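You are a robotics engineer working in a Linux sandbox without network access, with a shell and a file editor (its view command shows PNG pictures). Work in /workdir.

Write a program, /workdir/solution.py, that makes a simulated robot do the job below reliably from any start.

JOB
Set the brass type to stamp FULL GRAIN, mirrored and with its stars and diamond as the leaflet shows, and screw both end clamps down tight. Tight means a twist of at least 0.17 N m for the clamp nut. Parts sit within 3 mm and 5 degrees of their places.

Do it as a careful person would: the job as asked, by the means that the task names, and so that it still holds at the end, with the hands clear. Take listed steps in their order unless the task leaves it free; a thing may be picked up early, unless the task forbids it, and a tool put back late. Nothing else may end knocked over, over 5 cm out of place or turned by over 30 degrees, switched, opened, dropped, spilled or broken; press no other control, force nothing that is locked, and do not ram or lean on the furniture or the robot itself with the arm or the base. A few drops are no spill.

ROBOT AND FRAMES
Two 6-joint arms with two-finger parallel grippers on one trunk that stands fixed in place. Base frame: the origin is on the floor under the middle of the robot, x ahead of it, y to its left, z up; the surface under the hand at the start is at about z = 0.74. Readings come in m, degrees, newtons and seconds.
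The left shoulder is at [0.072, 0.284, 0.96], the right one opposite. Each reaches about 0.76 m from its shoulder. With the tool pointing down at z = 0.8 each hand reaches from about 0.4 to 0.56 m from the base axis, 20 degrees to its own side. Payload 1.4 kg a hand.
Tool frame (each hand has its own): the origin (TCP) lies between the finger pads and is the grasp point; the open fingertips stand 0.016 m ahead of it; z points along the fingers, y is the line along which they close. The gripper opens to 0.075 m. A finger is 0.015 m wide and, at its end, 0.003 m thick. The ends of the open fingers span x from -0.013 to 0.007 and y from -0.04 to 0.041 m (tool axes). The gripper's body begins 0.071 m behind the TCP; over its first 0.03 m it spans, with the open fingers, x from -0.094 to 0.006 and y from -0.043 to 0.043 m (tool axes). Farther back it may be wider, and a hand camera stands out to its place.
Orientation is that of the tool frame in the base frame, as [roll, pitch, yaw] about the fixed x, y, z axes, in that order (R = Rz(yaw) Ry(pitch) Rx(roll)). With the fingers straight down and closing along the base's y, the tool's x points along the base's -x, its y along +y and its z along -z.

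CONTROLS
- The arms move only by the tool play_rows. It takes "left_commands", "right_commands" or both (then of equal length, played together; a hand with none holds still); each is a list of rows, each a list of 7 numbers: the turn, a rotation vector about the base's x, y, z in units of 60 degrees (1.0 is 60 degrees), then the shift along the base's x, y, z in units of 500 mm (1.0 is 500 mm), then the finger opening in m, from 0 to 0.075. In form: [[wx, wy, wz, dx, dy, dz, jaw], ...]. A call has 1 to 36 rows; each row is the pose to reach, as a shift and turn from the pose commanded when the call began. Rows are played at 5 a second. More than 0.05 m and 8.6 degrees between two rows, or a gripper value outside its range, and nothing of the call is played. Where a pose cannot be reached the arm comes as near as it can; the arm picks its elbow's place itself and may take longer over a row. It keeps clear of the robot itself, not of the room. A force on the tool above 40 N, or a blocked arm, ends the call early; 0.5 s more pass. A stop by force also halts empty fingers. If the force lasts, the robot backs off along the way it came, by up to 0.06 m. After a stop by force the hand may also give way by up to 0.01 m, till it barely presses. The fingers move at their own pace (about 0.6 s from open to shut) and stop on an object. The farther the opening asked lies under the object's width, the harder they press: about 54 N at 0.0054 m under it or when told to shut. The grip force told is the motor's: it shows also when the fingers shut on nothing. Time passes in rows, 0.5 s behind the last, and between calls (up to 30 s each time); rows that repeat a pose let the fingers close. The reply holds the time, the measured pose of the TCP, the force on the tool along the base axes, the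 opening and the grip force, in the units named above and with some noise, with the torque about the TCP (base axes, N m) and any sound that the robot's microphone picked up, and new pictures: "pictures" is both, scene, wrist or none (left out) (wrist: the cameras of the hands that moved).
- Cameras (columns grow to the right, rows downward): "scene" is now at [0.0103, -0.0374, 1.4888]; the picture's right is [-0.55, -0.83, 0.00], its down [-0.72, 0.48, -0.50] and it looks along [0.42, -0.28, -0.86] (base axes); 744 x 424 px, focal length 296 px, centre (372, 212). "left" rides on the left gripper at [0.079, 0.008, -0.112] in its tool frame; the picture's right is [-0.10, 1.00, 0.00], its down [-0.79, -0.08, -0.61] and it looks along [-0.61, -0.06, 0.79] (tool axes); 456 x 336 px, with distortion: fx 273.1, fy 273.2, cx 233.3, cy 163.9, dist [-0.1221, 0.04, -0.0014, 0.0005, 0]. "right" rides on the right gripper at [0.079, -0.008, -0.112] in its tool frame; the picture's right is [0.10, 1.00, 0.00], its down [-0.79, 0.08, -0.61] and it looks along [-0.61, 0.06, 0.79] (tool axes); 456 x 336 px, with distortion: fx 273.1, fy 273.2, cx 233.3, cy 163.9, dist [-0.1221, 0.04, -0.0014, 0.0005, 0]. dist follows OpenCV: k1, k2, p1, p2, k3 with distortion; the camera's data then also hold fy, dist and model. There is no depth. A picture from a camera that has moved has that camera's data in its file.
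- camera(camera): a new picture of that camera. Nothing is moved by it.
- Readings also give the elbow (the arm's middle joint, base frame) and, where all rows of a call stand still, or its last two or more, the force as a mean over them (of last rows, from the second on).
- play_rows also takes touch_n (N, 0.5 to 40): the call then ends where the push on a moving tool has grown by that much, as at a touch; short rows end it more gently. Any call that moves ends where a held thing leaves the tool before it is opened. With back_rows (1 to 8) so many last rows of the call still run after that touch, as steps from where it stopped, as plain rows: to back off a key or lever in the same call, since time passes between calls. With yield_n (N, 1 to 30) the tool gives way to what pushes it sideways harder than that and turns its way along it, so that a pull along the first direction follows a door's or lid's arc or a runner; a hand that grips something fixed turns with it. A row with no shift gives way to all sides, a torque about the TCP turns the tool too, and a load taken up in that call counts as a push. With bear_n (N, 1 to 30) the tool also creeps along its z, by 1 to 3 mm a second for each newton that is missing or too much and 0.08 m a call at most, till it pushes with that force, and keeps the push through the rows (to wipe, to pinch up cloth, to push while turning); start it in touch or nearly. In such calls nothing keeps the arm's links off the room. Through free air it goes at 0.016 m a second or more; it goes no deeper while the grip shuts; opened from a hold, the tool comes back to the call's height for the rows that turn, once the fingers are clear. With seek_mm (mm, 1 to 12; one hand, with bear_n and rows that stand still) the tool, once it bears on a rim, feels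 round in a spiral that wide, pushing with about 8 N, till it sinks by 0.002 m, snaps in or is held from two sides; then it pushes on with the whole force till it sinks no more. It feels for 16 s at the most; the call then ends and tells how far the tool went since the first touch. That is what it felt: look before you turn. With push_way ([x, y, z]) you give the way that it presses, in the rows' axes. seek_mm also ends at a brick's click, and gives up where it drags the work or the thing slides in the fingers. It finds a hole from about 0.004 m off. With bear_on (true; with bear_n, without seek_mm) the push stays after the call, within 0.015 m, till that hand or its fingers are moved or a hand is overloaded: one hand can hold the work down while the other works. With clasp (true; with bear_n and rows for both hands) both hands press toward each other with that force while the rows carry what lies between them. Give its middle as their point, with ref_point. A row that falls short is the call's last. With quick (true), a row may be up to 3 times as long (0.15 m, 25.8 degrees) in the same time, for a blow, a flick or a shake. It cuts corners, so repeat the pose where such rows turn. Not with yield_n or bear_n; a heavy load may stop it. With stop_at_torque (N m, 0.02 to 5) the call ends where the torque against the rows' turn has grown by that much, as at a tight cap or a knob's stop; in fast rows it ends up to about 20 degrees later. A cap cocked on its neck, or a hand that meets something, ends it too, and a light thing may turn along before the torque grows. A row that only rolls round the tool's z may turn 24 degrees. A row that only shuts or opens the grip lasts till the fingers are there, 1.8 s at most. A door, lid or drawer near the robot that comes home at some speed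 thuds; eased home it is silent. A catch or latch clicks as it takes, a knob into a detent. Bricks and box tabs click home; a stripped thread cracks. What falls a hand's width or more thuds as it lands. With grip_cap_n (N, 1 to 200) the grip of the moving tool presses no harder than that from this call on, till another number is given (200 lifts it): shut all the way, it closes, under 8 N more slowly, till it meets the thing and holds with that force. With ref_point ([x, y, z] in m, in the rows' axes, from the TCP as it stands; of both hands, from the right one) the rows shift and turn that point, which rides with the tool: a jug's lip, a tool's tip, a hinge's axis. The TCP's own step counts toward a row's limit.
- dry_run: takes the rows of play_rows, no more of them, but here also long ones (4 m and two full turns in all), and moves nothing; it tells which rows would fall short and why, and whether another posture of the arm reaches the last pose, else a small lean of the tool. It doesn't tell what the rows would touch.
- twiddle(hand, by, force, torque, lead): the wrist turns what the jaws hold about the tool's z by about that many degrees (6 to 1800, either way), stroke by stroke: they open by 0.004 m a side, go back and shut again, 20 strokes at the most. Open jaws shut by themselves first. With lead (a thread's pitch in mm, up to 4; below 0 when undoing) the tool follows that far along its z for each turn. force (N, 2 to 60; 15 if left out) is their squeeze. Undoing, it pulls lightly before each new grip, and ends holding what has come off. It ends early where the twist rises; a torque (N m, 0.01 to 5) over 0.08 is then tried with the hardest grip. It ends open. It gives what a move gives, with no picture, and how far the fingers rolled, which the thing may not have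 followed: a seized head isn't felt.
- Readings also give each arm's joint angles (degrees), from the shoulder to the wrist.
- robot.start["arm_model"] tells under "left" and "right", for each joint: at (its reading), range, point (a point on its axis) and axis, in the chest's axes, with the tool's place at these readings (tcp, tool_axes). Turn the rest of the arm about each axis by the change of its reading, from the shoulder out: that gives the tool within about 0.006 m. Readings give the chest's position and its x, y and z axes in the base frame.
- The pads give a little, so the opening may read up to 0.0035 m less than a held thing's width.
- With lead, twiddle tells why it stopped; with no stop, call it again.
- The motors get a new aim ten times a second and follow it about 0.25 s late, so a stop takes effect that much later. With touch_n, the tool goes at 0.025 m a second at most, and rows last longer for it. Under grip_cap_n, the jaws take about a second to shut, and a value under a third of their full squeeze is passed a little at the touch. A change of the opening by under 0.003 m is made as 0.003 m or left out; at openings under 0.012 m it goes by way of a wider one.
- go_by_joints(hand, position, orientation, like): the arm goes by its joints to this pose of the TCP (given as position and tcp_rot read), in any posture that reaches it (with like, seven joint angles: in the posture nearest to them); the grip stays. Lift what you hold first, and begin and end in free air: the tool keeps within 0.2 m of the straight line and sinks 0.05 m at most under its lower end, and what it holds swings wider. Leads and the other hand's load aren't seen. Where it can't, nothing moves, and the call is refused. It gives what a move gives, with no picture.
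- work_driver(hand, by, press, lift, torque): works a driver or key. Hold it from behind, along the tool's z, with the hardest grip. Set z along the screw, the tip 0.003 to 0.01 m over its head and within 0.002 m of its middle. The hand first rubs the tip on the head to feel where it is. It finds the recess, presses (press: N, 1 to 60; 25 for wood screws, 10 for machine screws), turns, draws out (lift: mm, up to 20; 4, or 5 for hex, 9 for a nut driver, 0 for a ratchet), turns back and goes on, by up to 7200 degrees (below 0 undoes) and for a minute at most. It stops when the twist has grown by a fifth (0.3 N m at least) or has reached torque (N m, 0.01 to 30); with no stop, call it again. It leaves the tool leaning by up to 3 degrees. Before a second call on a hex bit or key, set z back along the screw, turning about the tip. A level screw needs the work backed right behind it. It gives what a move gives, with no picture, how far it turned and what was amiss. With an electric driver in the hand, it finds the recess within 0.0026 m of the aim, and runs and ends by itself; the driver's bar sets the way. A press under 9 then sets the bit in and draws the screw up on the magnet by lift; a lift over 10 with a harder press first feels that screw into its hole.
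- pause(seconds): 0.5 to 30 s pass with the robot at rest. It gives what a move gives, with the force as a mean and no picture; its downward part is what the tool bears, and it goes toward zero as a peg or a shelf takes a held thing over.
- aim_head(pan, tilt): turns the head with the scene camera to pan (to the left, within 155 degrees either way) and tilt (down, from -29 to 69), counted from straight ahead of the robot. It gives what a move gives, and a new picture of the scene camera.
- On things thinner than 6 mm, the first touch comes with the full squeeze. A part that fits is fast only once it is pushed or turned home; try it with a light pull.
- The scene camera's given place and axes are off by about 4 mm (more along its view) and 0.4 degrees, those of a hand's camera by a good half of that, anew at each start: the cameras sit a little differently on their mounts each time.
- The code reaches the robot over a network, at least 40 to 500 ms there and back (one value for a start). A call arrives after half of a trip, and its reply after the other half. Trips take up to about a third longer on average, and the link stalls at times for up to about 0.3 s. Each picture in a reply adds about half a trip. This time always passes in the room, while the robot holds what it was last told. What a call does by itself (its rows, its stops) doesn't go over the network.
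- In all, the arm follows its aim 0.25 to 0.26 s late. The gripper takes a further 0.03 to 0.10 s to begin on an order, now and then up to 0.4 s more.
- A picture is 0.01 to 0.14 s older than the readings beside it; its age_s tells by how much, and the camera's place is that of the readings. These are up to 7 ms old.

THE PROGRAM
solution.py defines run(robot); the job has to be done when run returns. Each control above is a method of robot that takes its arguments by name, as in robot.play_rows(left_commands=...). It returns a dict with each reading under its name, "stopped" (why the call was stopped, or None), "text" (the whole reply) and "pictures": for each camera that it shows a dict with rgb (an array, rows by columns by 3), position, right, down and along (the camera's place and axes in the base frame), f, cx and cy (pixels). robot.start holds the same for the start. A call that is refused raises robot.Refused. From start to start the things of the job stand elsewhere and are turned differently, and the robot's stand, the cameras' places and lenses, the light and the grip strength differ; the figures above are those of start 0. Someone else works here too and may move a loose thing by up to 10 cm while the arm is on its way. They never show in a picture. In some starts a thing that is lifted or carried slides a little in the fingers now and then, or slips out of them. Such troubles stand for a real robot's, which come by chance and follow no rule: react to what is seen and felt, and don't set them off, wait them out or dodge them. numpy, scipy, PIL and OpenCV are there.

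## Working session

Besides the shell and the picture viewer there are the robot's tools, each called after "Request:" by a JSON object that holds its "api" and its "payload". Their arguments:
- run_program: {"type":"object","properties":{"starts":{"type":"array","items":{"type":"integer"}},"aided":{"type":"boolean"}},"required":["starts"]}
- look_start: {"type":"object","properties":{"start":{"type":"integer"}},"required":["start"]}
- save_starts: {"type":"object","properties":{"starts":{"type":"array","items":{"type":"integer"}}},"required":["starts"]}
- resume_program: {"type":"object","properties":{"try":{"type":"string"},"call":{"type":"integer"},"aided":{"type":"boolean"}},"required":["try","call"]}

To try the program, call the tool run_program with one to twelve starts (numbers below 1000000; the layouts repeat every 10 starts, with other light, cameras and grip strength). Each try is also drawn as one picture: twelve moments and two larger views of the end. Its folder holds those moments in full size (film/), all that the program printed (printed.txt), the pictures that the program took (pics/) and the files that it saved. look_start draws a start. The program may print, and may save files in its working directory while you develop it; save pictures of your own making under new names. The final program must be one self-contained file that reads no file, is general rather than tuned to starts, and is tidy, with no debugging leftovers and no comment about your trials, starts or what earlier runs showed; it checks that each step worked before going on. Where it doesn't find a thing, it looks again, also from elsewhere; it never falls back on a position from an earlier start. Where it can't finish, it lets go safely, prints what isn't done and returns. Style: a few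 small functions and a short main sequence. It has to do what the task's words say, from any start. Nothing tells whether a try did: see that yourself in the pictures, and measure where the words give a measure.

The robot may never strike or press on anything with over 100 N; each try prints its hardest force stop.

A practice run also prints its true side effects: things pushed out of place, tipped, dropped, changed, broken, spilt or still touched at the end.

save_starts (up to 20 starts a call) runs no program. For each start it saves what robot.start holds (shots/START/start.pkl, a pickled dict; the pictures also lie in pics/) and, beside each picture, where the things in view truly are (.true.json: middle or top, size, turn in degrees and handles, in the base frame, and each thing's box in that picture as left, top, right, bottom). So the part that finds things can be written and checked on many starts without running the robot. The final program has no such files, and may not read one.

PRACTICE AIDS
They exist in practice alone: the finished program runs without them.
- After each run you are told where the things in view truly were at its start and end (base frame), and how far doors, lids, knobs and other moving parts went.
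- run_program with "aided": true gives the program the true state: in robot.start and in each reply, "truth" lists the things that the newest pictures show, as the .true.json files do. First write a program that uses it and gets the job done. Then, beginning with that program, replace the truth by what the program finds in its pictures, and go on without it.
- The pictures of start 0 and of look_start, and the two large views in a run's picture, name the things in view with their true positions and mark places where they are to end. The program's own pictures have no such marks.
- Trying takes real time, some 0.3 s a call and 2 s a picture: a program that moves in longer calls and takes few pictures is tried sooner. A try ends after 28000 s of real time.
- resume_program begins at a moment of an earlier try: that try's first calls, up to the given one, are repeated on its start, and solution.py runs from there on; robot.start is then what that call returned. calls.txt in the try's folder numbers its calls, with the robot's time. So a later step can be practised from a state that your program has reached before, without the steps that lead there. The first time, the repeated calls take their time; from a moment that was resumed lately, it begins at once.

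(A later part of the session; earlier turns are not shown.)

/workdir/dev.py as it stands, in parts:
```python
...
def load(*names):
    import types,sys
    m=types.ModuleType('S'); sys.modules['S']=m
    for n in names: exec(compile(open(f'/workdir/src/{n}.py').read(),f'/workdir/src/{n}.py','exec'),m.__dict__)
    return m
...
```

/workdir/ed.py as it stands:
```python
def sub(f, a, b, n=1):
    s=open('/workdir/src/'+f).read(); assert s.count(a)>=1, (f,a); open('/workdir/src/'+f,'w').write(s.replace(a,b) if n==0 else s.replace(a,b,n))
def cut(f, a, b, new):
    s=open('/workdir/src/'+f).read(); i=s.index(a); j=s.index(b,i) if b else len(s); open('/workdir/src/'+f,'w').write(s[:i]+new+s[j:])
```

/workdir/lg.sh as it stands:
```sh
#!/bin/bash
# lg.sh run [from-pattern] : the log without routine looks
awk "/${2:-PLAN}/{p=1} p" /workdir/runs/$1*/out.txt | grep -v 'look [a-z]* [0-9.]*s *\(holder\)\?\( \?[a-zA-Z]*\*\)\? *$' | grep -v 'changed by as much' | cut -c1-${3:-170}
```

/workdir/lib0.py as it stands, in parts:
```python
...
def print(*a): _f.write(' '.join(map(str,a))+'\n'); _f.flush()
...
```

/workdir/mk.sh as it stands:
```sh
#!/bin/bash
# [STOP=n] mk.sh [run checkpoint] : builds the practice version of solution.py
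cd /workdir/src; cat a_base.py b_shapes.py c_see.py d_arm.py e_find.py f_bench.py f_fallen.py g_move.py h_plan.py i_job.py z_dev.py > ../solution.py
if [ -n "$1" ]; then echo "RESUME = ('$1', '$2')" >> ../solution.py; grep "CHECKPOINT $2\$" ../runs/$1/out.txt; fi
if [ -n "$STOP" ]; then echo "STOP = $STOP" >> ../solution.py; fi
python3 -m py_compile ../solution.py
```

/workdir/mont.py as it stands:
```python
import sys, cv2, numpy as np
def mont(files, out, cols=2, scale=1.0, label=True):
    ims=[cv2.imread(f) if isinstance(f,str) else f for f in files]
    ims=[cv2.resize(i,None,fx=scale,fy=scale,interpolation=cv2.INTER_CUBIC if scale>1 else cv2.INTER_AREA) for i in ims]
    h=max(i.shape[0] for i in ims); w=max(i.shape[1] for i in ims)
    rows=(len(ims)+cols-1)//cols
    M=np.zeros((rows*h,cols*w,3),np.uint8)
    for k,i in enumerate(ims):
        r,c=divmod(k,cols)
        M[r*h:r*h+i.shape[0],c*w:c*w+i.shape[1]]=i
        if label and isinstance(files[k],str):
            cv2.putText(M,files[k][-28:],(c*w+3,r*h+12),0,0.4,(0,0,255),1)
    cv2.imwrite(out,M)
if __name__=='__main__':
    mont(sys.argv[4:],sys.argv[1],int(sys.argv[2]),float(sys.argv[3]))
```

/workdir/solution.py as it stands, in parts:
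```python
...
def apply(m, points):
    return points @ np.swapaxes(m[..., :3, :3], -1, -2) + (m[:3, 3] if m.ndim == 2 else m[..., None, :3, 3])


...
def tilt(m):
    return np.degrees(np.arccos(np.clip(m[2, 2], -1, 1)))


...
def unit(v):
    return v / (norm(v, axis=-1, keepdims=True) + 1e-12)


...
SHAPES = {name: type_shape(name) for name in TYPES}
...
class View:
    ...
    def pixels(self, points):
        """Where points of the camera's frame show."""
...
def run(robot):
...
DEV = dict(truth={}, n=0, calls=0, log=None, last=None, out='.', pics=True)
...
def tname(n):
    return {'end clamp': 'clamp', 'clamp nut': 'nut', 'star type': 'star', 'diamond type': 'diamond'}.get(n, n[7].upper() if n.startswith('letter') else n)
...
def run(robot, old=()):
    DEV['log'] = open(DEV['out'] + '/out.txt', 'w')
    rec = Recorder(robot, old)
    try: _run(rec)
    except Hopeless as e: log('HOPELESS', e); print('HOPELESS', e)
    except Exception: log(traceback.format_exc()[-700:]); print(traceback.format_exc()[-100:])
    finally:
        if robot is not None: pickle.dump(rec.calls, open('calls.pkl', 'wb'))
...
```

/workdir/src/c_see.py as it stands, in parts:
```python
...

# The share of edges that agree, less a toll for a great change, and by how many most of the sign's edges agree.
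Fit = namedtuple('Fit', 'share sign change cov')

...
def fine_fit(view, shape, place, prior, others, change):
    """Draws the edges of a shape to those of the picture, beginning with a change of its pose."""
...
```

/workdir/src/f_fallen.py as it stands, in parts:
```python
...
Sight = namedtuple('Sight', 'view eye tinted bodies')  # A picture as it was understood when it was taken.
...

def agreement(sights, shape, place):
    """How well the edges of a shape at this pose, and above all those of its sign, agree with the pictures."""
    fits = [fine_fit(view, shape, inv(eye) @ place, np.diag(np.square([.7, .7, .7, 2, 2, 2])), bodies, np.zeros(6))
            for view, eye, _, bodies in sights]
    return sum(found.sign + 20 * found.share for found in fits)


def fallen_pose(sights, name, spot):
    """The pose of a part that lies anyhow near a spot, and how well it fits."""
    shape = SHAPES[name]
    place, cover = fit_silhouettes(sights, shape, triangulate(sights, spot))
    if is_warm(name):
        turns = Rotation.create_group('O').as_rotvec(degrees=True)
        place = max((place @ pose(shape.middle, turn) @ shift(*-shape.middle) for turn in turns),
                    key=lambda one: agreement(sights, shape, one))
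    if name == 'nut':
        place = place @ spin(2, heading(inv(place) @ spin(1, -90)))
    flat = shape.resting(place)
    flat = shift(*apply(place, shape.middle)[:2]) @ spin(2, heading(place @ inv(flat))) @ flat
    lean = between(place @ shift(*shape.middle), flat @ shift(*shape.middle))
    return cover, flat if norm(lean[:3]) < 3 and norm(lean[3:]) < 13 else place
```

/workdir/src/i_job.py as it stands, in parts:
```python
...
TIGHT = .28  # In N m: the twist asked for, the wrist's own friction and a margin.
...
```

Request:
{"api": "resume_program", "payload": {"try": "031_start0", "call": 112, "aided": true}}

```text
start 0: the program ran to its end; ended at 482 s after 124 calls; force stops 0; side effects: none; picture: runs/033_start0/film.png
truly, at the start (base frame, m): star type middle [0.466, -0.489, 0.752], turned 50.0 degrees; letter f type middle [0.455, -0.358, 0.752], turned -21.0 degrees; letter u type middle [0.447, -0.411, 0.752], turned 26.0 degrees; letter l type middle [0.528, -0.453, 0.752], turned 178.0 degrees; diamond type middle [0.567, -0.426, 0.752], turned 19.0 degrees; letter g type middle [0.512, -0.384, 0.752], turned 122.0 degrees; letter a type middle [0.45, -0.192, 0.752], turned -11.0 degrees; letter i type middle [0.541, -0.32, 0.752], turned 4.0 degrees; letter n type middle [0.305, -0.292, 0.752], turned 91.0 degrees; star type middle [0.391, -0.585, 0.752], turned 142.0 degrees; end clamp middle [0.519, -0.038, 0.757], turned 89.0 degrees; end clamp middle [0.606, -0.112, 0.757], turned 107.0 degrees; clamp nut middle [0.602, -0.238, 0.751], turned 23.0 degrees; clamp nut middle [0.563, -0.283, 0.751], turned 113.0 degrees; letter o type middle [0.25, -0.44, 0.761], turned -135.0 degrees; letter e type middle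 [0.338, -0.528, 0.761], turned -135.0 degrees
truly, at the end (base frame, m): star type middle [0.319, -0.24, 0.752], turned 120.0 degrees; letter f type middle [0.455, -0.358, 0.752], turned -21.0 degrees; letter u type middle [0.447, -0.411, 0.752], turned 26.0 degrees; letter l type middle [0.528, -0.453, 0.752], turned 178.0 degrees; letter l type middle [0.186, -0.658, 0.752], turned 84.0 degrees; diamond type middle [0.567, -0.426, 0.752], turned 19.0 degrees; letter g type middle [0.512, -0.384, 0.752], turned 122.0 degrees; letter r type middle [0.284, -0.656, 0.752], turned 58.0 degrees; letter a type middle [0.45, -0.192, 0.752], turned -11.0 degrees; letter i type middle [0.541, -0.32, 0.752], turned 4.0 degrees; letter n type middle [0.305, -0.292, 0.752], turned 91.0 degrees; star type middle [0.374, -0.361, 0.786], turned -135.0 degrees; end clamp middle [0.519, -0.038, 0.757], turned 89.0 degrees; end clamp middle [0.606, -0.112, 0.757], turned 107.0 degrees; clamp nut middle [0.602, -0.238, 0.751], turned 23.0 degrees; clamp nut middle [0.563, -0.283, 0.751], turned 113.0 degrees
HOPELESS stop
```

```bash
cd /workdir; ./lg.sh 033 FALLEN | head -40
```

```text
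[125] FALLEN star 0.9580422 [ 340.18 -324.52  761.3 ] [ 0.  0. -1.] 54.75270248290077
[125] PLAN star right merit 0.63 width 20 tilt 40 38 [-9.15  0.   -6.48] [  17.59 -132.33   10.19  -39.64   96.12   32.02]
[129] look right 1.4s holder star?(12.5,1.4,-0.2,y-9,t180/90)
[131] look right 1.5s holder? star?(12.5,1.4,-0.2,y-9,t180/90)
[133] grip error [ 0.5   0.53  0.05 -0.07  0.2   0.2 ] opening 20.2 20 0
[135] look right 0.6s holder star*?(10.7,0.6,-0.1,y1,t180/90)
[135] in hand False [ 0.  0.  0. -0. -0.  0.]
[139] slid 0.15858291160588167 0.7070660835890424 [-2.15 -0.33  1.25  0.07 18.97 -0.29]
[139] look right 0.5s holder star*?(12.5,1.7,4.2,y5,t102/89)
[141] set down [-0.44 -2.42  2.71 -1.77  0.29  0.53]
[157] FALLEN star 0.9472775 [ 321.39 -240.61  746.  ] [-1.  0.  0.] 62.64831269263226
[157] PLAN star right merit 1.02 width 20 tilt 2 2 [-14.35   0.     6.15] [  35.3  -122.31    5.8   119.54   15.4  -119.4 ]
[164] grip error [-0.53 -0.29  1.32 -0.13  0.03 -0.24] opening 18.9 20 0
[166] look right 0.5s holder star*(13.0,3.3,0.1,y43,t90/90)
[166] in hand True [ 0.43 -0.01  0.25  0.05 -0.02 -0.06]
[170] look right 0.5s holder star*(13.6,3.1,-0.1,y-3,t90/90)
[172] set down [-0.63 -0.01 -0.59  0.04 -0.1   0.03]
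[188] FALLEN star 0.95680785 [ 326.15 -246.71  746.  ] [-1.  0.  0.] 123.33317025580884
[188] PLAN star right merit 0.75 width 20 tilt 34 44 [-13.14   0.    17.1 ] [  24.41 -127.14    0.97   -7.79   10.17   74.38]
[198] look right 1.2s holder star?(13.6,2.8,0.0,y7,t90/90)
[199] grip error [ 1.01  0.22  0.51  0.01  0.1  -0.14] opening 18.9 20 0
[201] look right 0.4s holder star*(13.7,3.0,-0.2,y14,t89/90)
[201] in hand True [-0.11 -0.09 -0.3   0.03 -0.32 -0.07]
[205] look right 0.7s holder star*(12.9,4.3,0.4,y1,t12/12)
[207] set down [ 1.35 -1.5  -0.58 -0.59 -0.67  0.19]
[210] look right 1.3s holder +star(12.9,3.5,-0.5,y0,t0/0)
[210] PLAN star right merit 1.00 width 20 tilt 8 8 [ 1.65 -0.   29.6 ] final
[219] grip error [-0.03  0.24 -0.14 -0.18  0.02 -0.04] opening 18.9 20 0
[221] look right 0.3s star*(14.6,2.7,0.8,y-0,t1/0)
[221] in hand True [ 0.14 -0.05 -0.17  0.21  0.16  0.02]
[224] look right 0.7s holder star*(14.0,2.9,-0.1,y-0,t0/1)
[226] look right 0.7s holder star*(14.1,3.2,0.5,y-0,t0/1)
[226] align [-1.78  1.12  4.89  0.31  0.32  0.44]
[228] look right 0.7s holder star*(13.5,2.4,-0.1,y0,t0/1)
[228] align [ 0.01 -0.88  0.21 -0.23 -0.06  0.13]
[229] down [-0.41 -0.14 -0.38  0.01 -0.06  0.09] [0.2, 0.7, 4.9]
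[229] slide [-5.91 -0.14 -0.38  0.01 -0.06  0.09] [0.2, 0.7, 4.9]
[230] slide [-4.53  0.82 -0.25  0.28  0.54 -0.03] [2.0, 1.3, 4.4]
[231] slide [-2.11  1.04 -0.22  0.18  0.72 -0.  ] [2.3, 0.6, 5.0]
[232] slide [-0.67  0.92  0.08  0.19  0.71  0.1 ] [2.6, -0.2, 1.5]
```

```bash
cd /workdir; cat > t28.py <<'E'
import sys,pickle,os,types,numpy as np,cv2
from mont import mont
m=types.ModuleType('S'); sys.modules['S']=m; exec(compile(open('/workdir/solution.py').read(),'/workdir/solution.py','exec'),m.__dict__)
m.DEV['out']='/workdir/rp'
fp=m.fallen_pose; ims=[]; cases=[]
def f(sights,name,spot):
    r=fp(sights,name,spot); mid=m.apply(r[1],m.SHAPES[name].middle)
    T=[t for t in m.DEV['last'] if t.get('tilt',0)>20 and m.tname(t['name'])==name]
    for v,eye,tin,b in sights:
        u=v.pixels(m.apply(m.inv(eye),mid[None]))[0]
        im=(np.clip(cv2.getRectSubPix(v.colour,(70,70),tuple(u))*.9,0,1)[...,::-1]**(1/2.2)*255).astype(np.uint8)
        ims.append(cv2.resize(im,None,fx=3,fy=3,interpolation=cv2.INTER_CUBIC))
    while len(ims)%5: ims.append(ims[-1]*0)
    for v,*_ in sights: v.eye=v.arm=v.belief=None
    cases.append(([(v,e,t,[(next((n for n,x in m.SHAPES.items() if x is s)),p) for s,p in b]) for v,e,t,b in sights],name,spot,T))
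    return r
m.fallen_pose=f
try: m.run(None,pickle.load(open(f'/workdir/runs/{sys.argv[1]}/calls.pkl','rb')))
except SystemExit: pass
mont(ims,'v/a.png',5)
pickle.dump(cases,open(f'ds/fallen_{sys.argv[1]}.pkl','wb'))
E
python3 t28.py 033_start0; ls -la ds/fallen*
```

```text
HOPELESS stop
-rw-r--r-- 1 agent agent 57515215 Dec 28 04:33 ds/fallen_033_start0.pkl
```

View /workdir/v/a.png

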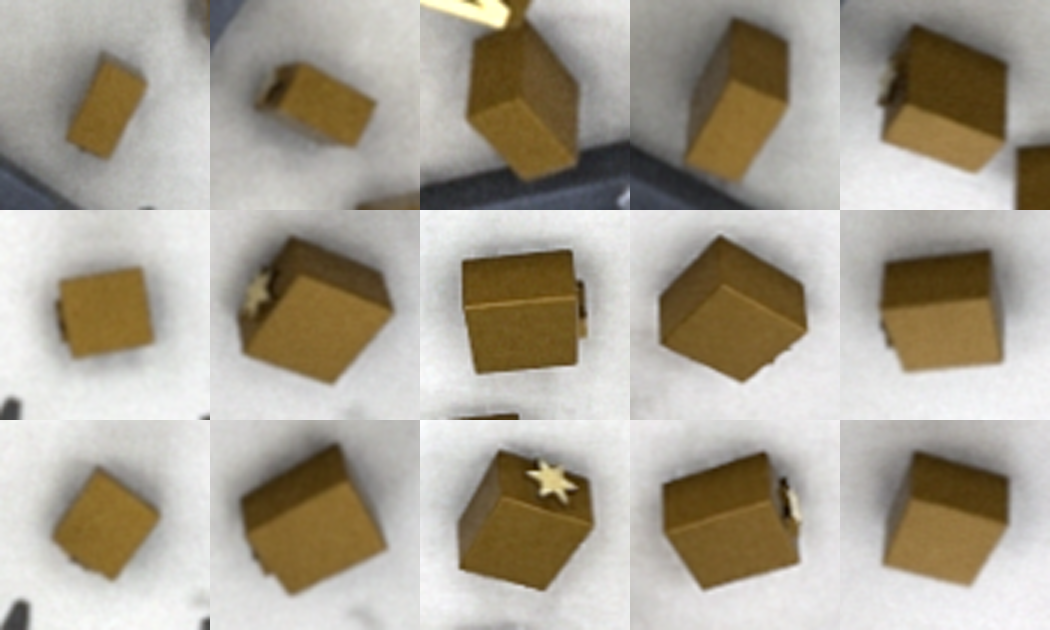

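```bash
cd /workdir; python3 - <<'E'
from ed import *
cut('f_fallen.py','def agreement','def fallen_pose','''def agreement(sights, shape, place):
    """How well the edges of a type at this pose, and its sign where that faces a camera, agree with the pictures."""
    total = 4 * (tilt(place) < 150)  # A type seldom comes to rest on its sign.
    for view, eye, _, bodies in sights:
        found = fine_fit(view, shape, inv(eye) @ place, np.diag(np.square([.7, .7, .7, 2, 2, 2])), bodies, np.zeros(6))
        facing = unit(eye[:3, 3] - place[:3, 3]) @ place[:3, 2]
        total += found.sign * np.clip(4 * facing - 1.4, 0, 1) + 20 * found.share
    return total


''')
sub('c_see.py','''# The share of edges that agree, less a toll for a great change, and by how many most of the sign's edges agree.
Fit = namedtuple('Fit', 'share sign change cov')''','''# The share of edges that agree, less a toll for a great change; how many of the sign's agree, less half of all.
Fit = namedtuple('Fit', 'share sign change cov')''')
E
./mk.sh; cat > t29.py <<'E'
import sys,pickle,os,types,numpy as np,cv2,glob,time
m=types.ModuleType('S'); sys.modules['S']=m; exec(compile(open('/workdir/solution.py').read(),'/workdir/solution.py','exec'),m.__dict__)
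ag=m.agreement; L=[]
def f(s,sh,p): r=ag(s,sh,p); L.append((round(r,1),p[2,:3].round(1),p[:3,2].round(1))); return r
m.agreement=f
for fn in sorted(glob.glob('ds/fallen_*.pkl')):
  for sights,name,spot,T in pickle.load(open(fn,'rb')):
    sights=[m.Sight(v,e,t,[(m.SHAPES[n],p) for n,p in b]) for v,e,t,b in sights]; L.clear(); t0=time.time()
    c,p=m.fallen_pose(sights,name,spot)
    print(name,round(c,2),p[2,:3],T and (T[0]['centre'],T[0]['tilt']),f'{time.time()-t0:.0f}s')
    for l in sorted(L,key=lambda l:-l[0])[:8:2]: print('    ',*l)
E
python3 t29.py
```

```text
star 0.96 [ 0. -1.  0.] ([0.327, -0.327, 0.75], 90) 3s
     89.2 [ 0. -1. -0.] [ 0.8 -0.6 -0. ]
     83.1 [-0. -0. -1.] [-0. -0. -1.]
     72.9 [-0. -1.  0.] [-0.8  0.6  0. ]
     41.9 [-0.  0.  1.] [0. 0. 1.]
star 0.95 [-1.  0.  0.] ([0.319, -0.244, 0.746], 90) 3s
     87.3 [ 1.  -0.1  0. ] [ 1. -0.  0.]
     79.1 [-1.  -0.1 -0. ] [-1.  0. -0.]
     61.3 [ 1.  -0.  -0.1] [-0.  -1.  -0.1]
     52.5 [1.  0.  0.1] [0.  1.  0.1]
star 0.96 [-1.  0.  0.] ([0.318, -0.24, 0.746], 90) 3s
     101.3 [ 1. -0.  0.] [0.5 0.9 0. ]
     83.2 [-1. -0. -0.] [-0.5 -0.9 -0. ]
     61.2 [-1.  0. -0.] [ 0.9 -0.5 -0. ]
     60.5 [-1. -0.  0.] [-0.9  0.5  0. ]
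```

Request:
{"api": "run_program", "payload": {"starts": [2,3], "aided": true}}

```text
start 2: the program ran to its end; ended at 1940 s after 833 calls; force stops 0; side effects: none; picture: runs/034_start2/film.png
truly, at the start (base frame, m): star type middle [0.617, 0.07, 0.752], turned -69.0 degrees; letter f type middle [0.567, 0.049, 0.752], turned -22.0 degrees; letter u type middle [0.634, -0.067, 0.752], turned 11.0 degrees; letter l type middle [0.534, -0.048, 0.752], turned 121.0 degrees; letter l type middle [0.639, -0.223, 0.752], turned 54.0 degrees; diamond type middle [0.395, -0.156, 0.752], turned -178.0 degrees; letter g type middle [0.561, -0.107, 0.752], turned -55.0 degrees; letter r type middle [0.385, -0.069, 0.752], turned 10.0 degrees; letter a type middle [0.615, -0.304, 0.752], turned -70.0 degrees; letter i type middle [0.366, -0.326, 0.752], turned 149.0 degrees; letter n type middle [0.253, -0.238, 0.752], turned 97.0 degrees; star type middle [0.364, -0.234, 0.752], turned -142.0 degrees; end clamp middle [0.461, 0.164, 0.757], turned -34.0 degrees; end clamp middle [0.538, 0.127, 0.757], turned -68.0 degrees; clamp nut middle [0.394, 0.274, 0.751], turned -112.0 degrees; clamp nut middle [0.33, 0.05, 0.751], turned -140.0 degrees
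truly, at the end (base frame, m): star type middle [0.47, 0.051, 0.786], turned -90.0 degrees; letter f type middle [0.47, -0.08, 0.786], turned -90.0 degrees; letter u type middle [0.47, -0.067, 0.786], turned -90.0 degrees; letter l type middle [0.47, -0.053, 0.786], turned -90.0 degrees; letter l type middle [0.47, -0.04, 0.786], turned -90.0 degrees; diamond type middle [0.47, -0.029, 0.786], turned -90.0 degrees; letter g type middle [0.47, -0.017, 0.786], turned -90.0 degrees; letter r type middle [0.47, -0.002, 0.786], turned -90.0 degrees; letter a type middle [0.47, 0.014, 0.786], turned -90.0 degrees; letter i type middle [0.47, 0.026, 0.786], turned 90.0 degrees; letter n type middle [0.47, 0.037, 0.786], turned 90.0 degrees; star type middle [0.47, -0.093, 0.786], turned -90.0 degrees; end clamp middle [0.47, 0.085, 0.769], turned 91.0 degrees; end clamp middle [0.47, -0.125, 0.769], turned -89.0 degrees; clamp nut middle [0.47, 0.097, 0.769], turned -142.0 degrees; clamp nut middle [0.47, -0.138, 0.769], turned 126.0 degrees
art.base), key=lambda part: tilt(part.at()) > UPRIGHT)
ValueError: max() iterable argument is empty

start 3: the program ran to its end; ended at 2609 s after 1218 calls; force stops 0; side effects: none; picture: runs/034_start3/film.png
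truly, at the start (base frame, m): star type middle [0.611, 0.107, 0.752], turned -45.0 degrees; letter f type middle [0.353, -0.252, 0.752], turned 140.0 degrees; letter u type middle [0.353, -0.18, 0.752], turned 128.0 degrees; letter l type middle [0.416, 0.015, 0.752], turned 135.0 degrees; letter l type middle [0.597, 0.032, 0.752], turned -156.0 degrees; diamond type middle [0.493, -0.338, 0.752], turned -80.0 degrees; letter g type middle [0.336, -0.067, 0.752], turned 25.0 degrees; letter r type middle [0.567, -0.033, 0.752], turned 8.0 degrees; letter a type middle [0.694, -0.236, 0.752], turned -83.0 degrees; letter i type middle [0.672, -0.297, 0.752], turned 120.0 degrees; letter n type middle [0.695, -0.074, 0.752], turned 55.0 degrees; star type middle [0.646, -0.003, 0.752], turned 96.0 degrees; end clamp middle [0.466, 0.336, 0.757], turned -126.0 degrees; end clamp middle [0.429, 0.173, 0.757], turned -151.0 degrees; clamp nut middle [0.449, 0.067, 0.751], turned -95.0 degrees; clamp nut middle [0.465, 0.253, 0.751], turned 9.0 degrees
truly, at the end (base frame, m): star type middle [0.52, 0.102, 0.786], turned -90.0 degrees; letter f type middle [0.52, -0.03, 0.786], turned -90.0 degrees; letter u type middle [0.52, -0.016, 0.786], turned -90.0 degrees; letter l type middle [0.52, 0.011, 0.786], turned -90.0 degrees; letter l type middle [0.52, -0.003, 0.786], turned -90.0 degrees; diamond type middle [0.52, 0.022, 0.786], turned 90.0 degrees; letter g type middle [0.52, 0.034, 0.786], turned -90.0 degrees; letter r type middle [0.52, 0.049, 0.786], turned -90.0 degrees; letter a type middle [0.52, 0.065, 0.786], turned -90.0 degrees; letter i type middle [0.52, 0.077, 0.786], turned -90.0 degrees; letter n type middle [0.52, 0.088, 0.786], turned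 -90.0 degrees; star type middle [0.52, -0.042, 0.786], turned 89.0 degrees; end clamp middle [0.52, 0.135, 0.769], turned 91.0 degrees; end clamp middle [0.52, -0.075, 0.769], turned -91.0 degrees; clamp nut middle [0.52, -0.088, 0.769], turned -113.0 degrees; clamp nut middle [0.465, 0.253, 0.751], turned 9.0 degrees
HOPELESS no hand can move the nut
```

```bash
cd /workdir; cat > ov.sh <<'E'
#!/bin/bash
# ov.sh run : short overview
for d in /workdir/runs/$1*; do echo "== $d"; grep -h 'TROUBLE\|FALLEN\|slid \|HOPELESS\|FINISHED\|TIGHT\|Error\|placed False\|STOPPED' $d/out.txt | grep -v 'torque\|twist' | cut -c1-${2:-130} | head -${3:-25}; done
E
chmod +x ov.sh; ./ov.sh 034
```

```text
== /workdir/runs/034_start2
[112] slid 0.7585287149348686 0.891619967647738 [ 0.5  -0.   -1.38  0.32 -2.52 -0.35]
[200] slid 0.32521452233921444 0.6731822583188878 [ 3.26 -0.13 -2.6  -0.25 -3.81  0.28]
[493] slid 0.5152315764667335 0.7776901781911449 [-2.49 -0.07  2.48  0.94  0.42 -2.27]
[550] slid 0.6045658204186288 0.7433621196537421 [ 0.51 -0.82  1.17 -0.31  1.22 -2.29]
[596] slid 0.5438028608095938 0.9200519180450246 [ 1.72 -0.12 -5.23 -0.33 -5.17  0.  ]
[692] TIGHT at 16.70042585122576
[706] slid 0.5566044195843496 0.9467002912499862 [ 1.46  0.13 -4.95  0.35 -5.07  0.  ]
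[830] TROUBLE the nut does not get tight
ValueError: max() iterable argument is empty
== /workdir/runs/034_start3
[66] FALLEN N 0.9567492 [701.05 -72.15 740.  ] [0. 0. 1.] -126.23614939724176
[81] slid 0.5865497688993304 0.9202986627333619 [-1.57 -0.08  5.2  -0.21 12.42 -0.21]
[119] TROUBLE the F is not where it was
[323] slid 0.49383582867747006 0.7253721918020771 [-1.23 -0.03 -0.73 -0.05 -4.14  0.1 ]
[346] slid 0.8225672789320104 0.9816091569695398 [-0.27 -0.01 -1.71  0.06 -1.17  0.  ]
[536] slid 0.7001658743482874 0.8627340501746388 [ 0.67 -0.01  1.34 -0.15  3.54  0.  ]
[542] slid 0.7821092654383541 0.9507199817033334 [-1.02 -0.06 -0.58  0.11 -3.34  0.1 ]
[627] TROUBLE the clamp does not go down into its place
[682] slid 0.5174904395923554 0.7652719913398759 [ 0.86 -0.11 -4.08 -0.26 -5.19 -0.02]
[686] slid 0.7609582849043426 0.969866179799535 [-1.41  0.12  2.97  0.14  1.15  0.01]
[1194] TROUBLE the nut does not get tight
[1197] TROUBLE no hand can move the nut
[1203] TROUBLE no hand can move the nut
[1206] TROUBLE no hand can move the nut
[1209] TROUBLE no hand can move the nut
[1212] TROUBLE no hand can move the nut
[1215] TROUBLE no hand can move the nut
[1218] TROUBLE no hand can move the nut
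[1218] HOPELESS no hand can move the nut
```

```bash
cd /workdir; ./lg.sh 034_start2 'CHECKPOINT 12' 200 | grep -v 'look\|STOPPED' | cut -c1-175 | head -100
```

```text
[479] CHECKPOINT 12
[479] PLAN clamp left merit 1.09 width 4 tilt 8 8 [-23.    10.34  25.49] [  25.   -100.     -0.41    0.07    0.08 -150.19]
[491] grip error [-0.74 -1.21 -0.12  0.15 -0.19 -0.14] opening 5.1000000000000005 4 -3
[493] slid 0.5152315764667335 0.7776901781911449 [-2.49 -0.07  2.48  0.94  0.42 -2.27]
[493] in hand True [-2.47 -0.04  2.54  1.01  0.31 -2.49]
[499] set down [ 0.88 -0.83 -2.91 -0.13 -0.41 -0.16]
[502] PLAN clamp right merit 0.71 width 22 tilt 28 28 [-11.42  -0.    26.87] final
[513] grip error [-0.27 -0.62  0.9   0.03 -0.27 -0.05] opening 21.1 22 0
[515] in hand True [-0.16 -0.37 -0.04 -0.11  0.1  -0.45]
[521] align [ 0.31 -0.69  1.84  0.01  0.06  0.3 ]
[522] align [ 7.26 -0.7   1.79  0.01  0.03  0.27]
[524] align [ 2.17 -2.06 -2.    0.12 -0.17  0.2 ]
[526] align [-0.35  1.36  1.49  0.24 -0.13 -0.03]
[528] align [ 0.88 -1.92 -1.44 -0.07 -0.08 -0.14]
[530] align [-0.3   1.21  1.02  0.08 -0.03  0.01]
[532] align [-0.82  1.02  1.08  0.04 -0.21 -0.01]
[534] align [ 0.74 -1.79 -2.04 -0.15 -0.08  0.2 ]
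[536] down [ -0.55  -0.85 -10.95  -0.07   0.04  -0.08] [-0.1, -0.7, 4.4]
[539] placed True [ 0.12 -0.07 -1.46  0.33  0.09  0.11]
[539] CHECKPOINT 13
[539] PLAN clamp left merit 1.00 width 4 tilt 4 4 [-23.    -9.49  27.68] [  25.   -100.     -0.4    -0.05   -0.08  164.84]
[548] grip error [-0.84  0.02  1.17  0.01  0.05  0.25] opening 5.1000000000000005 4 -3
[550] slid 0.6045658204186288 0.7433621196537421 [ 0.51 -0.82  1.17 -0.31  1.22 -2.29]
[550] in hand True [ 0.87 -0.9   0.31  0.    0.72 -2.19]
[556] set down [-0.55  0.96 -1.41  0.24 -0.    0.43]
[559] PLAN clamp left merit 0.48 width 22 tilt 40 40 [-10.64  -0.    20.73] final
[568] grip error [-0.34  0.61  0.53 -0.24  0.02  0.08] opening 21.4 22 0
[570] in hand True [ 0.44 -0.01  0.27 -0.12  0.01 -0.16]
[576] align [ 0.61 -1.29  1.14 -0.12 -0.25 -0.27]
[577] align [-6.36 -1.35  1.17 -0.11 -0.24 -0.26]
[579] align [-0.47  0.83  1.48  0.11 -0.09 -0.18]
[580] down [ 0.65 -0.22  6.63 -0.27 -0.46 -0.17] [-1.2, 1.3, 4.1]
[583] placed True [-0.17 -0.04 -2.85 -0.02  0.2  -0.08]
[583] CHECKPOINT 14
[583] PLAN nut right merit 1.00 width 24 tilt 0 0 [-0. -0. 26.] final
[594] grip error [-0.62 -0.1  -0.96  0.15  0.   -0.09] opening 23.5 24 0
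[596] slid 0.5438028608095938 0.9200519180450246 [ 1.72 -0.12 -5.23 -0.33 -5.17  0.  ]
[596] in hand True [ 4.1  -0.21 -7.34 -0.4  -3.1   0.13]
[602] align [-1.61  2.12  0.64  2.    1.11 -0.48]
[604] align [-0.77  1.84  0.28  1.06  0.45 -0.17]
[606] align [ 0.99 -1.55 -1.73  0.04 -0.08  0.04]
[608] align [-0.15  0.39 -0.15  0.05  0.04 -0.06]
[609] down [ 0.04  0.27 13.64  0.05  0.05 -0.06] [1.0, 0.4, 3.3]
[612] align [-0.48  0.49 -0.9   0.02  0.03 -0.07]
[613] down [ 0.39 -1.    4.6  -0.16 -0.17 -0.03] [4.7, 2.0, 5.7]
[614] sweep 29
[620] stroke [ 0.58 -0.02  0.08] [ 0.09  0.45 -0.53  0.31  0.22  0.84] z 23.9 28 0.03 False
[625] stroke [-0.65  0.07  0.07] [ 0.53 -0.35 -0.35  0.29  0.82  0.84] z 23.1 28 0.04 False
[630] stroke [-0.38  0.57 -0.38] [ 0.67  0.1  -0.44 -0.01  0.8   1.03] z 22.5 28 0.02 False
[635] stroke [0.41 0.81 0.06] [0.44 0.01 0.06 0.42 0.32 0.64] z 21.9 28 0.13 False
[641] stroke [ 1.02 -0.28  0.79] [0.55 1.48 0.61 0.62 0.23 0.64] z 21.2 28 0.07 False
[648] stroke [-0.48  0.19 -0.05] [0.09 1.77 0.04 0.24 0.31 0.63] z 20.6 28 0.07 False
[655] stroke [-0.5  -0.07  0.17] [-0.21  1.24 -0.17  0.25 -0.09  0.83] z 19.9 28 0.06 False
[661] stroke [ 0.31 -0.31  0.69] [0.36 1.4  0.11 0.44 0.41 0.83] z 19.3 28 0.01 False
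[666] stroke [ 1.32  0.17 -0.17] [ 0.87  0.22 -0.03  0.35  0.41  0.63] z 18.6 28 0.05 False
[671] stroke [-0.47 -0.49 -1.02] [ 0.39 -0.57  0.52 -0.05  0.19  1.22] z 18.0 28 0.15 False
[679] stroke [-0.04 -0.47  0.11] [ 0.05 -0.21 -0.41  0.27 -0.2   0.92] z 17.4 28 0.06 False
[686] stroke [ 0.53 -0.24  0.54] [-0.66  1.43  0.4   0.12  0.27 -2.8 ] z 16.7 2 -0.02 True
[691] twists [0, 0.23, 0.22, 0.3, 0.38]
[692] TIGHT at 16.70042585122576
[694] CHECKPOINT 15
[694] PLAN nut left merit 1.00 width 24 tilt 0 0 [-0.  0. 26.] final
[704] grip error [-0.69 -0.31  0.96  0.14 -0.05 -0.08] opening 23.5 24 0
[706] slid 0.5566044195843496 0.9467002912499862 [ 1.46  0.13 -4.95  0.35 -5.07  0.  ]
[706] in hand True [ 3.87  0.3  -7.02  0.33 -2.72 -0.08]
[711] align [ 0.23  0.08  2.73 -0.15  0.32 -0.06]
[713] align [ 0.56  0.1  -0.14 -0.12  0.01 -0.03]
[714] down [ 1.21 -0.25  5.   -0.26 -0.19 -0.03] [-1.4, 0.2, 3.8]
[717] align [ 1.8  -0.83 -5.57 -0.23 -0.18 -0.1 ]
[719] align [-0.85  0.79  1.2   0.11  0.36 -0.07]
[720] down [-2.01  0.48 13.46 -0.11  0.3   0.01] [-0.8, -0.1, 4.4]
[723] align [-2.36  0.98 -1.    0.02  0.33 -0.03]
[725] align [-1.09  1.62 -0.58  0.03  0.04 -0.12]
[727] align [-1.01  0.76 -0.59  0.24  0.04 -0.01]
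[729] align [-0.13 -0.07 -1.85 -0.19 -0.04 -0.13]
[730] down [ 1.57 -0.91  4.75 -0.1  -0.18 -0.15] [0.0, 0.7, 4.9]
[731] sweep 30
[736] stroke [ 1.29 -0.26  0.56] [-0.2  -1.04  0.37  0.54  0.16  0.77] z 24.0 29 0.04 False
[743] stroke [-0.08  0.43  0.38] [ 0.25  0.7   0.37  0.45 -0.04  0.75] z 23.4 29 0.05 False
[750] stroke [ 0.77 -0.14  1.18] [0.21 0.12 0.56 0.67 0.02 0.65] z 22.7 29 0.04 False
[757] stroke [ 1.17 -0.3   0.8 ] [-0.22  0.05  0.16  0.14 -0.29  0.54] z 22.1 29 0.02 False
[763] stroke [-0.44  0.19 -0.33] [0.45 0.07 0.2  0.32 0.13 0.75] z 21.4 29 0.03 False
[771] stroke [-0.15  0.9   0.29] [-0.74 -0.52 -0.17  0.33  0.27  0.56] z 20.8 29 0.06 False
[779] stroke [-1.57  0.6  -1.38] [ 0.02  0.28 -0.3  -0.22 -0.18  0.24] z 20.1 29 0.02 False
[786] stroke [-0.08 -0.01  0.55] [ 0.29  0.79 -0.26  0.39  0.21  0.55] z 19.5 29 0.04 False
[794] stroke [ 0.83 -0.35  0.18] [-0.01 -0.59 -0.63 -0.04  0.24  0.25] z 18.8 29 -0.02 False
[800] stroke [ 0.22 -0.26  0.37] [-0.22  0.31  0.17  0.41  0.07  1.24] z 18.2 29 0.14 False
[807] stroke [-0.07  0.22  0.13] [-0.22  0.2   0.67  0.12 -0.19  1.53] z 17.6 29 0.14 False
[815] stroke [-1.22  0.29  0.25] [-0.23  0.28  0.25 -0.51  0.07  1.44] z 16.9 29 0.22 False
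[822] stroke [-0.8   0.25 -0.7 ] [-0.83 -0.1   0.42 -0.02 -0.17  1.52] z 16.3 29 0.26 False
[829] stroke [-0.62  0.14  0.28] [-0.92 -0.58 -1.13 -0.05  0.19  1.74] z 15.6 29 0.24 False
[830] TROUBLE the nut does not get tight
[830] CHECKPOINT t830
[833] back (most recent call last):
  File "solution.py", line 1648, in run
    try: _run(rec)
         ~~~~^^^^^
  File "solution.py", line 1551, in run
    job.attempt(lambda: fasten(job, *job.fetch(name, goal)))
    ~~~~~~~~~~~^^^^^^^^^^^^^^^^^^^^^^^^^^^^^^^^^^^^^^^^^^^^^
```

```bash
cd /workdir; ./lg.sh 034_start3 'CHECKPOINT 12' 200 | grep -v 'look\|STOPPED\|align' | cut -c1-150 | awk 'NR<42 || NR%8==0' | head -62; python3 mont.py v/a.png 2 0.6 runs/034_start2/o059[36].jpg runs/034_start2/o0608.jpg runs/034_start2/o0493.jpg runs/034_start2/o0200.jpg runs/034_start3/o0081.jpg; grep -h '^\[\(81\|78\|8[3-6]\)\]' runs/034_start3/out.txt | cut -c1-150;  grep -h '^\[\(19[0-9]\|20[0-4]\|59[36]\)\]' runs/034_start2/out.txt | cut -c1-150
```

```text
[550] CHECKPOINT 12
[550] PLAN clamp right merit 0.41 width 22 tilt 40 40 [-11.41  -0.    21.37] final
[558] grip error [-0.12  1.33  0.25 -0.13 -0.05 -0.13] opening 21.4 22 0
[560] in hand True [0.35 0.29 0.08 0.53 0.07 0.59]
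[572] down [-0.62  0.06  6.34 -0.11  0.36 -0.02] [0.3, -0.3, 5.1]
[575] placed True [-0.01  0.1  -0.85 -0.4  -0.39 -0.22]
[575] CHECKPOINT 13
[575] PLAN clamp left merit 0.43 width 22 tilt 36 36 [-10.72  -0.    21.59] final
[585] grip error [ 0.11 -0.64  1.12  0.13 -0.14 -0.03] opening 21.4 22 0
[587] in hand True [ 0.06 -0.3  -0.16 -0.26  0.08 -0.34]
[603] down [ 0.31 -0.32  8.13 -0.06 -0.49 -0.09] [0.2, 1.5, 3.7]
[609] down [ 0.65 -0.88  8.8  -0.03  0.19 -0.06] [-0.9, 0.7, 4.5]
[615] down [ 0.26 -0.39  8.51  0.21 -0.41  0.15] [-2.7, 1.8, 3.9]
[625] down [ 0.3   0.48  8.65 -0.24 -0.22  0.04] [-0.8, 0.8, 5.2]
[627] TROUBLE the clamp does not go down into its place
[627] CHECKPOINT t627
[636] set down [-1.86 -0.07 -1.25  0.05  0.46 -0.17]
[639] PLAN clamp left merit 0.65 width 22 tilt 4 4 [-16.74   0.    23.57] final
[649] grip error [-0.14 -0.81 -0.16  0.02  0.03 -0.18] opening 21.4 22 0
[651] in hand True [ 0.08 -0.13  0.38  0.22  0.19  0.24]
[667] down [ -0.18  -0.81 -12.49   0.11  -0.     0.36] [1.7, 0.2, 5.1]
[670] placed None [ 0.  0. -0. -0. -0. -0.]
[670] CHECKPOINT 14
[670] PLAN nut right merit 0.51 width 24 tilt 0 0 [-0.  0. 26.] final
[680] grip error [-0.21  0.29  0.55  0.08  0.01 -0.02] opening 23.5 24 0
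[682] slid 0.5174904395923554 0.7652719913398759 [ 0.86 -0.11 -4.08 -0.26 -5.19 -0.02]
[682] in hand True [ 2.77 -0.28 -5.71 -0.19 -3.34 -0.03]
[686] slid 0.7609582849043426 0.969866179799535 [-1.41  0.12  2.97  0.14  1.15  0.01]
[695] down [-1.17 -0.49  0.79  0.08  0.15  0.18] [0.2, 0.0, 5.2]
[696] sweep 9
[703] stroke [-0.35  0.41  0.89] [ 0.07  1.72 -0.76  0.17  0.08 -0.21] z 24.3 7 0.02 False
[709] stroke [-0.96 -0.03  0.21] [ 0.43 -0.04 -1.94  0.26 -0.13 -0.23] z 24.2 7 0.04 False
[716] stroke [0.14 0.5  1.36] [ 1.03  0.64 -1.16  0.18 -0.11 -0.23] z 24.2 7 0.07 False
[722] stroke [-0.52 -0.04  0.41] [-0.34  1.03 -0.41  0.12  0.19 -0.13] z 24.0 7 0.06 False
[729] stroke [-1.18  0.22 -0.78] [-0.1   1.86  0.22  0.63  0.15  0.27] z 24.0 7 0.02 False
[735] stroke [-0.59 -0.12 -0.44] [ 0.46  0.5  -2.04  0.24  0.08 -0.34] z 23.9 7 0.04 False
[743] stroke [ 0.78 -0.01  1.37] [ 0.5   1.    0.49  0.32 -0.22 -0.15] z 23.8 7 0.02 False
[750] stroke [0.3  0.72 0.09] [ 0.25  0.85 -0.8   0.44 -0.12  0.05] z 23.7 7 -0.02 False
[756] stroke [-0.56 -0.33 -0.24] [ 0.37  0.13 -0.44 -0.05 -0.06 -0.05] z 23.6 7 0.03 False
[763] stroke [0.03 0.57 0.49] [ 0.41  0.26 -2.36  0.47 -0.03 -0.25] z 23.5 7 0.01 False
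[771] stroke [-0.12 -0.04 -1.78] [ 0.23  0.71  0.6   0.14 -0.28 -0.06] z 23.4 7 0.02 False
[818] stroke [-0.03 -0.01 -0.89] [ 1.12  0.35 -0.13  0.33  0.01 -0.07] z 22.6 7 0.03 False
[875] stroke [0.52 0.17 1.08] [ 1.34 -0.28 -2.    0.46 -0.29 -0.49] z 21.6 7 0.01 False
[930] stroke [1.4  0.99 2.14] [ 0.24  1.05  1.25  0.62 -0.07  0.1 ] z 20.5 7 0.08 False
[989] stroke [ 0.15  0.31 -0.12] [-0.23 -0.81 -0.93 -0.23 -0.04  0.9 ] z 19.4 7 0.1 False
[1042] stroke [-0.7  -0.07 -0.21] [ 0.44  0.66 -1.08  0.42 -0.08  0.89] z 18.2 7 0.12 False
[1093] stroke [-1.36  0.11 -1.39] [-0.23 -2.74 -0.67 -0.81  0.28  0.7 ] z 17.0 7 0.1 False
[1150] twists [0, 0.12, 0.12, 0.12, 0.09, 0.04, 0.06]
[1194] CHECKPOINT t1194
[1209] CHECKPOINT t1209
[81] slid 0.5865497688993304 0.9202986627333619 [-1.57 -0.08  5.2  -0.21 12.42 -0.21]
[81] look right 0.9s holder star*(9.3,4.0,-2.6,y0,t10/1)
[81] in hand True [-3.42  0.04  6.34 -1.98  9.77 -2.42]
[85] look right 0.5s holder star*?(8.5,-0.3,-1.2,y-0,t0/10)
[190] look right 0.6s holder
[192] look right 0.6s holder
[197] look right 0.5s holder
[198] grip error [-0.3  -0.09 -0.43  0.17 -0.14  0.2 ] opening 19.0 20 0
[200] slid 0.32521452233921444 0.6731822583188878 [ 3.26 -0.13 -2.6  -0.25 -3.81  0.28]
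[200] look right 0.7s holder L*(2.0,-2.5,2.8,y1,t3/1)
[200] in hand True [ 3.5  -0.21 -2.89 -0.14 -3.54  0.4 ]
[204] look right 0.6s holder L*(7.4,-4.1,3.3,y1,t0/4)
[593] look right 0.4s holder
[596] slid 0.5438028608095938 0.9200519180450246 [ 1.72 -0.12 -5.23 -0.33 -5.17  0.  ]
[596] look right 0.3s holder nut*(6.3,-4.1,6.7,y5,t3/0)
[596] in hand True [ 4.1  -0.21 -7.34 -0.4  -3.1   0.13]
```

View /workdir/v/a.png

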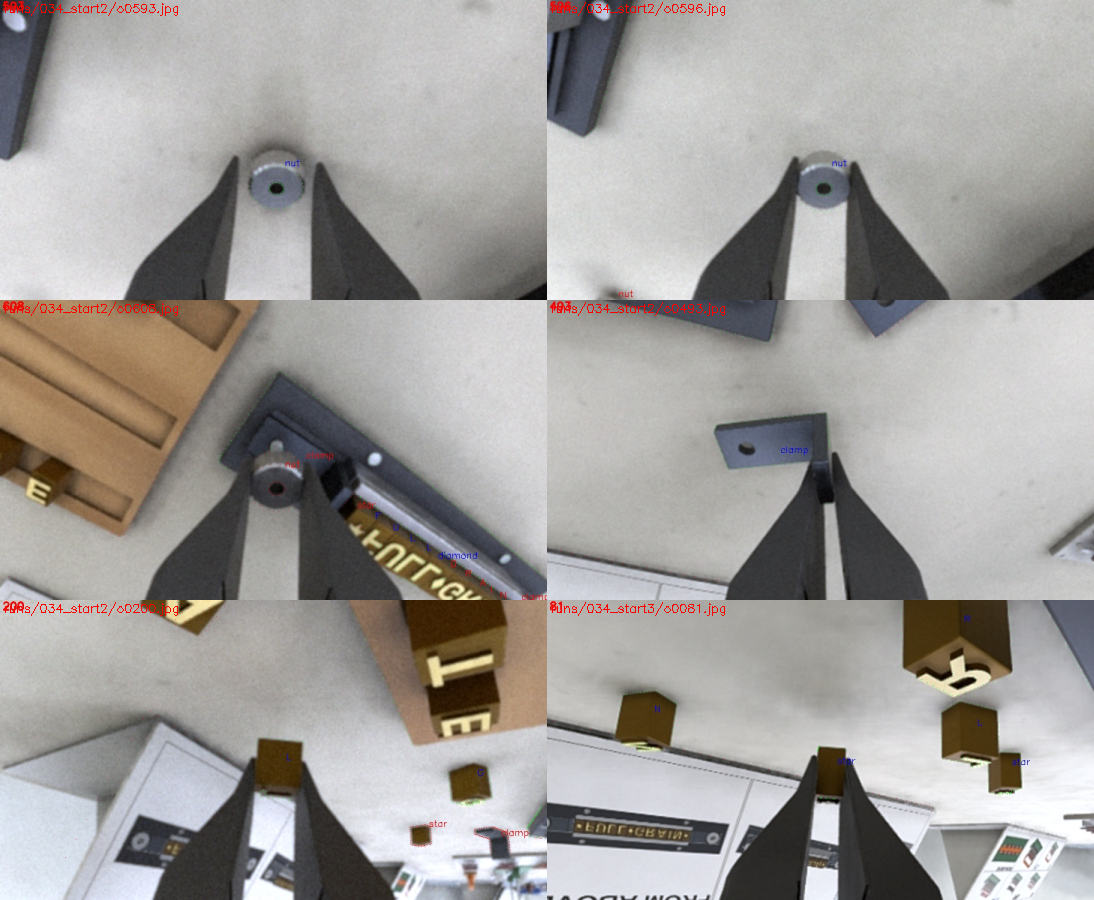

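```bash
cd /workdir; cat > t30.py <<'E'
import pickle,sys,numpy as np
calls=pickle.load(open(f'/workdir/runs/{sys.argv[1]}/calls.pkl','rb')); side=sys.argv[2]; a,b,st=map(int,sys.argv[3:6]); n=0
yaw=None
for i,(nm,k,r) in enumerate(calls[a:b],a):
    for t in r.get('truth') or []:
        if t['name']=='clamp nut' and t['centre'][2]>.76 and nm=='camera' and np.hypot(*(np.array(t['centre'][:2])-calls[i-1][2].get(side+'_position',[9,9])[:2]))<.04: yaw=(t['yaw'],t['centre'][2])
    if k.get('stop_at_torque'):
        n+=1
        if n%st==0: print(i,yaw,calls[i-1][2][side+'_joint angles'],r[side+'_joint angles'],r[side+'_ft_torque'],r[side+'_contact_force'],r[side+'_opening'],r[side+'_grasp_force'])
E
python3 t30.py 034_start3 right 695 760 1; python3 t30.py 034_start3 right 960 1200 2 | cut -d' ' -f1-3,18-; python3 -c "
import pickle;s=pickle.load(open('/workdir/shots/3/start.pkl','rb'));print([j['range'] for j in s['arm_model']['right']['joints']] if 'joints' in s['arm_model']['right'] else s['arm_model']['right'].keys())"
```

```text
703 (-110.0, 0.775) [20.1, 71.0, 0.0, 35.7, 72.4, 88.1, 61.2] [20.0, 56.7, 0.0, 64.0, 58.5, 88.0, 117.5] [0.03, -0.02, 0.02] [-2.8, 0.6, 0.2] 0.0241 15.8
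709 (-167.0, 0.775) [20.0, 71.5, 0.0, 35.5, 72.6, 88.2, 62.2] [19.9, 56.5, 0.0, 64.7, 57.7, 88.0, 117.4] [-0.06, 0.06, 0.04] [5.7, 3.1, -1.3] 0.0241 16.1
716 (138.0, 0.775) [20.1, 70.9, 0.0, 36.5, 71.9, 88.4, 61.7] [19.9, 56.6, 0.0, 64.3, 58.0, 88.0, 117.5] [-0.07, 0.11, 0.07] [4.3, 2.4, -1.6] 0.0241 16.3
722 (82.0, 0.774) [20.0, 71.5, 0.0, 34.9, 73.0, 88.1, 62.1] [20.1, 56.7, 0.0, 64.0, 58.7, 88.0, 117.5] [-0.01, -0.06, 0.06] [-0.5, -0.6, 1.2] 0.0241 15.9
729 (28.0, 0.774) [20.0, 71.6, 0.0, 34.6, 73.2, 88.1, 61.3] [20.0, 56.6, 0.0, 64.1, 58.3, 87.6, 117.0] [-0.03, -0.05, 0.02] [3.1, 0.8, 3.4] 0.0238 16.3
735 (-26.0, 0.774) [20.1, 71.4, 0.0, 35.6, 72.4, 88.4, 62.4] [20.0, 56.7, 0.0, 64.4, 58.0, 88.0, 117.6] [0.01, 0.0, 0.04] [3.0, 0.8, -0.6] 0.0238 16.0
743 (-81.0, 0.774) [20.1, 71.3, 0.0, 35.1, 72.8, 88.2, 61.3] [20.1, 56.3, 0.0, 64.6, 58.0, 88.0, 117.5] [0.01, 0.08, 0.02] [0.3, 1.0, 0.0] 0.0241 16.3
750 (-138.0, 0.774) [20.0, 71.1, 0.0, 36.0, 72.1, 88.3, 61.8] [20.0, 56.4, 0.0, 64.8, 57.6, 87.9, 117.2] [-0.01, -0.16, -0.02] [3.2, 0.9, 2.0] 0.0241 16.2
756 (167.0, 0.774) [20.0, 71.0, 0.0, 36.1, 72.2, 88.3, 62.3] [20.1, 56.5, 0.0, 64.4, 58.2, 88.4, 117.4] [-0.03, 0.05, 0.03] [4.6, 2.0, 1.6] 0.0241 15.7
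967 (-57.0, 0.769) [0.1, -0.05, 0.19] [-1.8, -0.1, -1.1] 0.0241 17.6
981 (-105.0, 0.769) [0.0, -0.07, 0.17] [2.0, -0.3, 2.1] 0.0241 16.1
997 (-105.0, 0.769) [-0.03, -0.07, 0.16] [5.1, 1.2, -0.7] 0.0238 16.1
1011 (-106.0, 0.769) [-0.08, 0.14, 0.14] [5.9, 1.9, 0.6] 0.0238 16.3
1024 (-106.0, 0.769) [-0.02, 0.09, 0.15] [3.2, 0.5, -0.1] 0.0238 16.4
1036 (-107.0, 0.769) [-0.04, 0.16, 0.19] [6.1, 1.7, 0.7] 0.0238 16.0
1048 (-108.0, 0.769) [-0.04, 0.18, 0.2] [5.6, 2.0, -0.5] 0.0238 16.1
1061 (-108.0, 0.769) [-0.02, 0.19, 0.21] [6.2, 1.0, 1.1] 0.0238 16.3
1073 (-109.0, 0.769) [0.01, 0.21, 0.16] [3.6, 1.7, -0.4] 0.0238 17.0
1085 (-109.0, 0.769) [-0.01, -0.13, 0.1] [-0.6, -0.6, -0.8] 0.0238 15.5
1100 (-110.0, 0.769) [-0.03, -0.14, 0.1] [-5.0, -1.7, -3.0] 0.0238 16.1
1113 (-111.0, 0.769) [0.04, 0.08, 0.13] [0.8, -0.1, -1.8] 0.0238 16.5
1127 (-111.0, 0.769) [-0.03, -0.02, 0.07] [-1.8, -1.8, 0.4] 0.0238 15.9
1143 (-111.0, 0.769) [0.04, 0.09, 0.08] [-0.3, -0.7, -0.9] 0.0238 16.8
1164 (-112.0, 0.769) [0.02, 0.13, 0.21] [4.6, 1.1, -0.8] 0.0238 16.1
1178 (-113.0, 0.769) [0.15, -0.08, 0.12] [-4.4, -0.4, -1.9] 0.0238 16.5
1193 (-113.0, 0.769) [-0.05, 0.1, 0.16] [3.4, 1.4, 1.2] 0.0238 16.2
dict_keys(['at', 'range', 'point', 'axis', 'slides', 'tcp', 'tool_axes'])
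```

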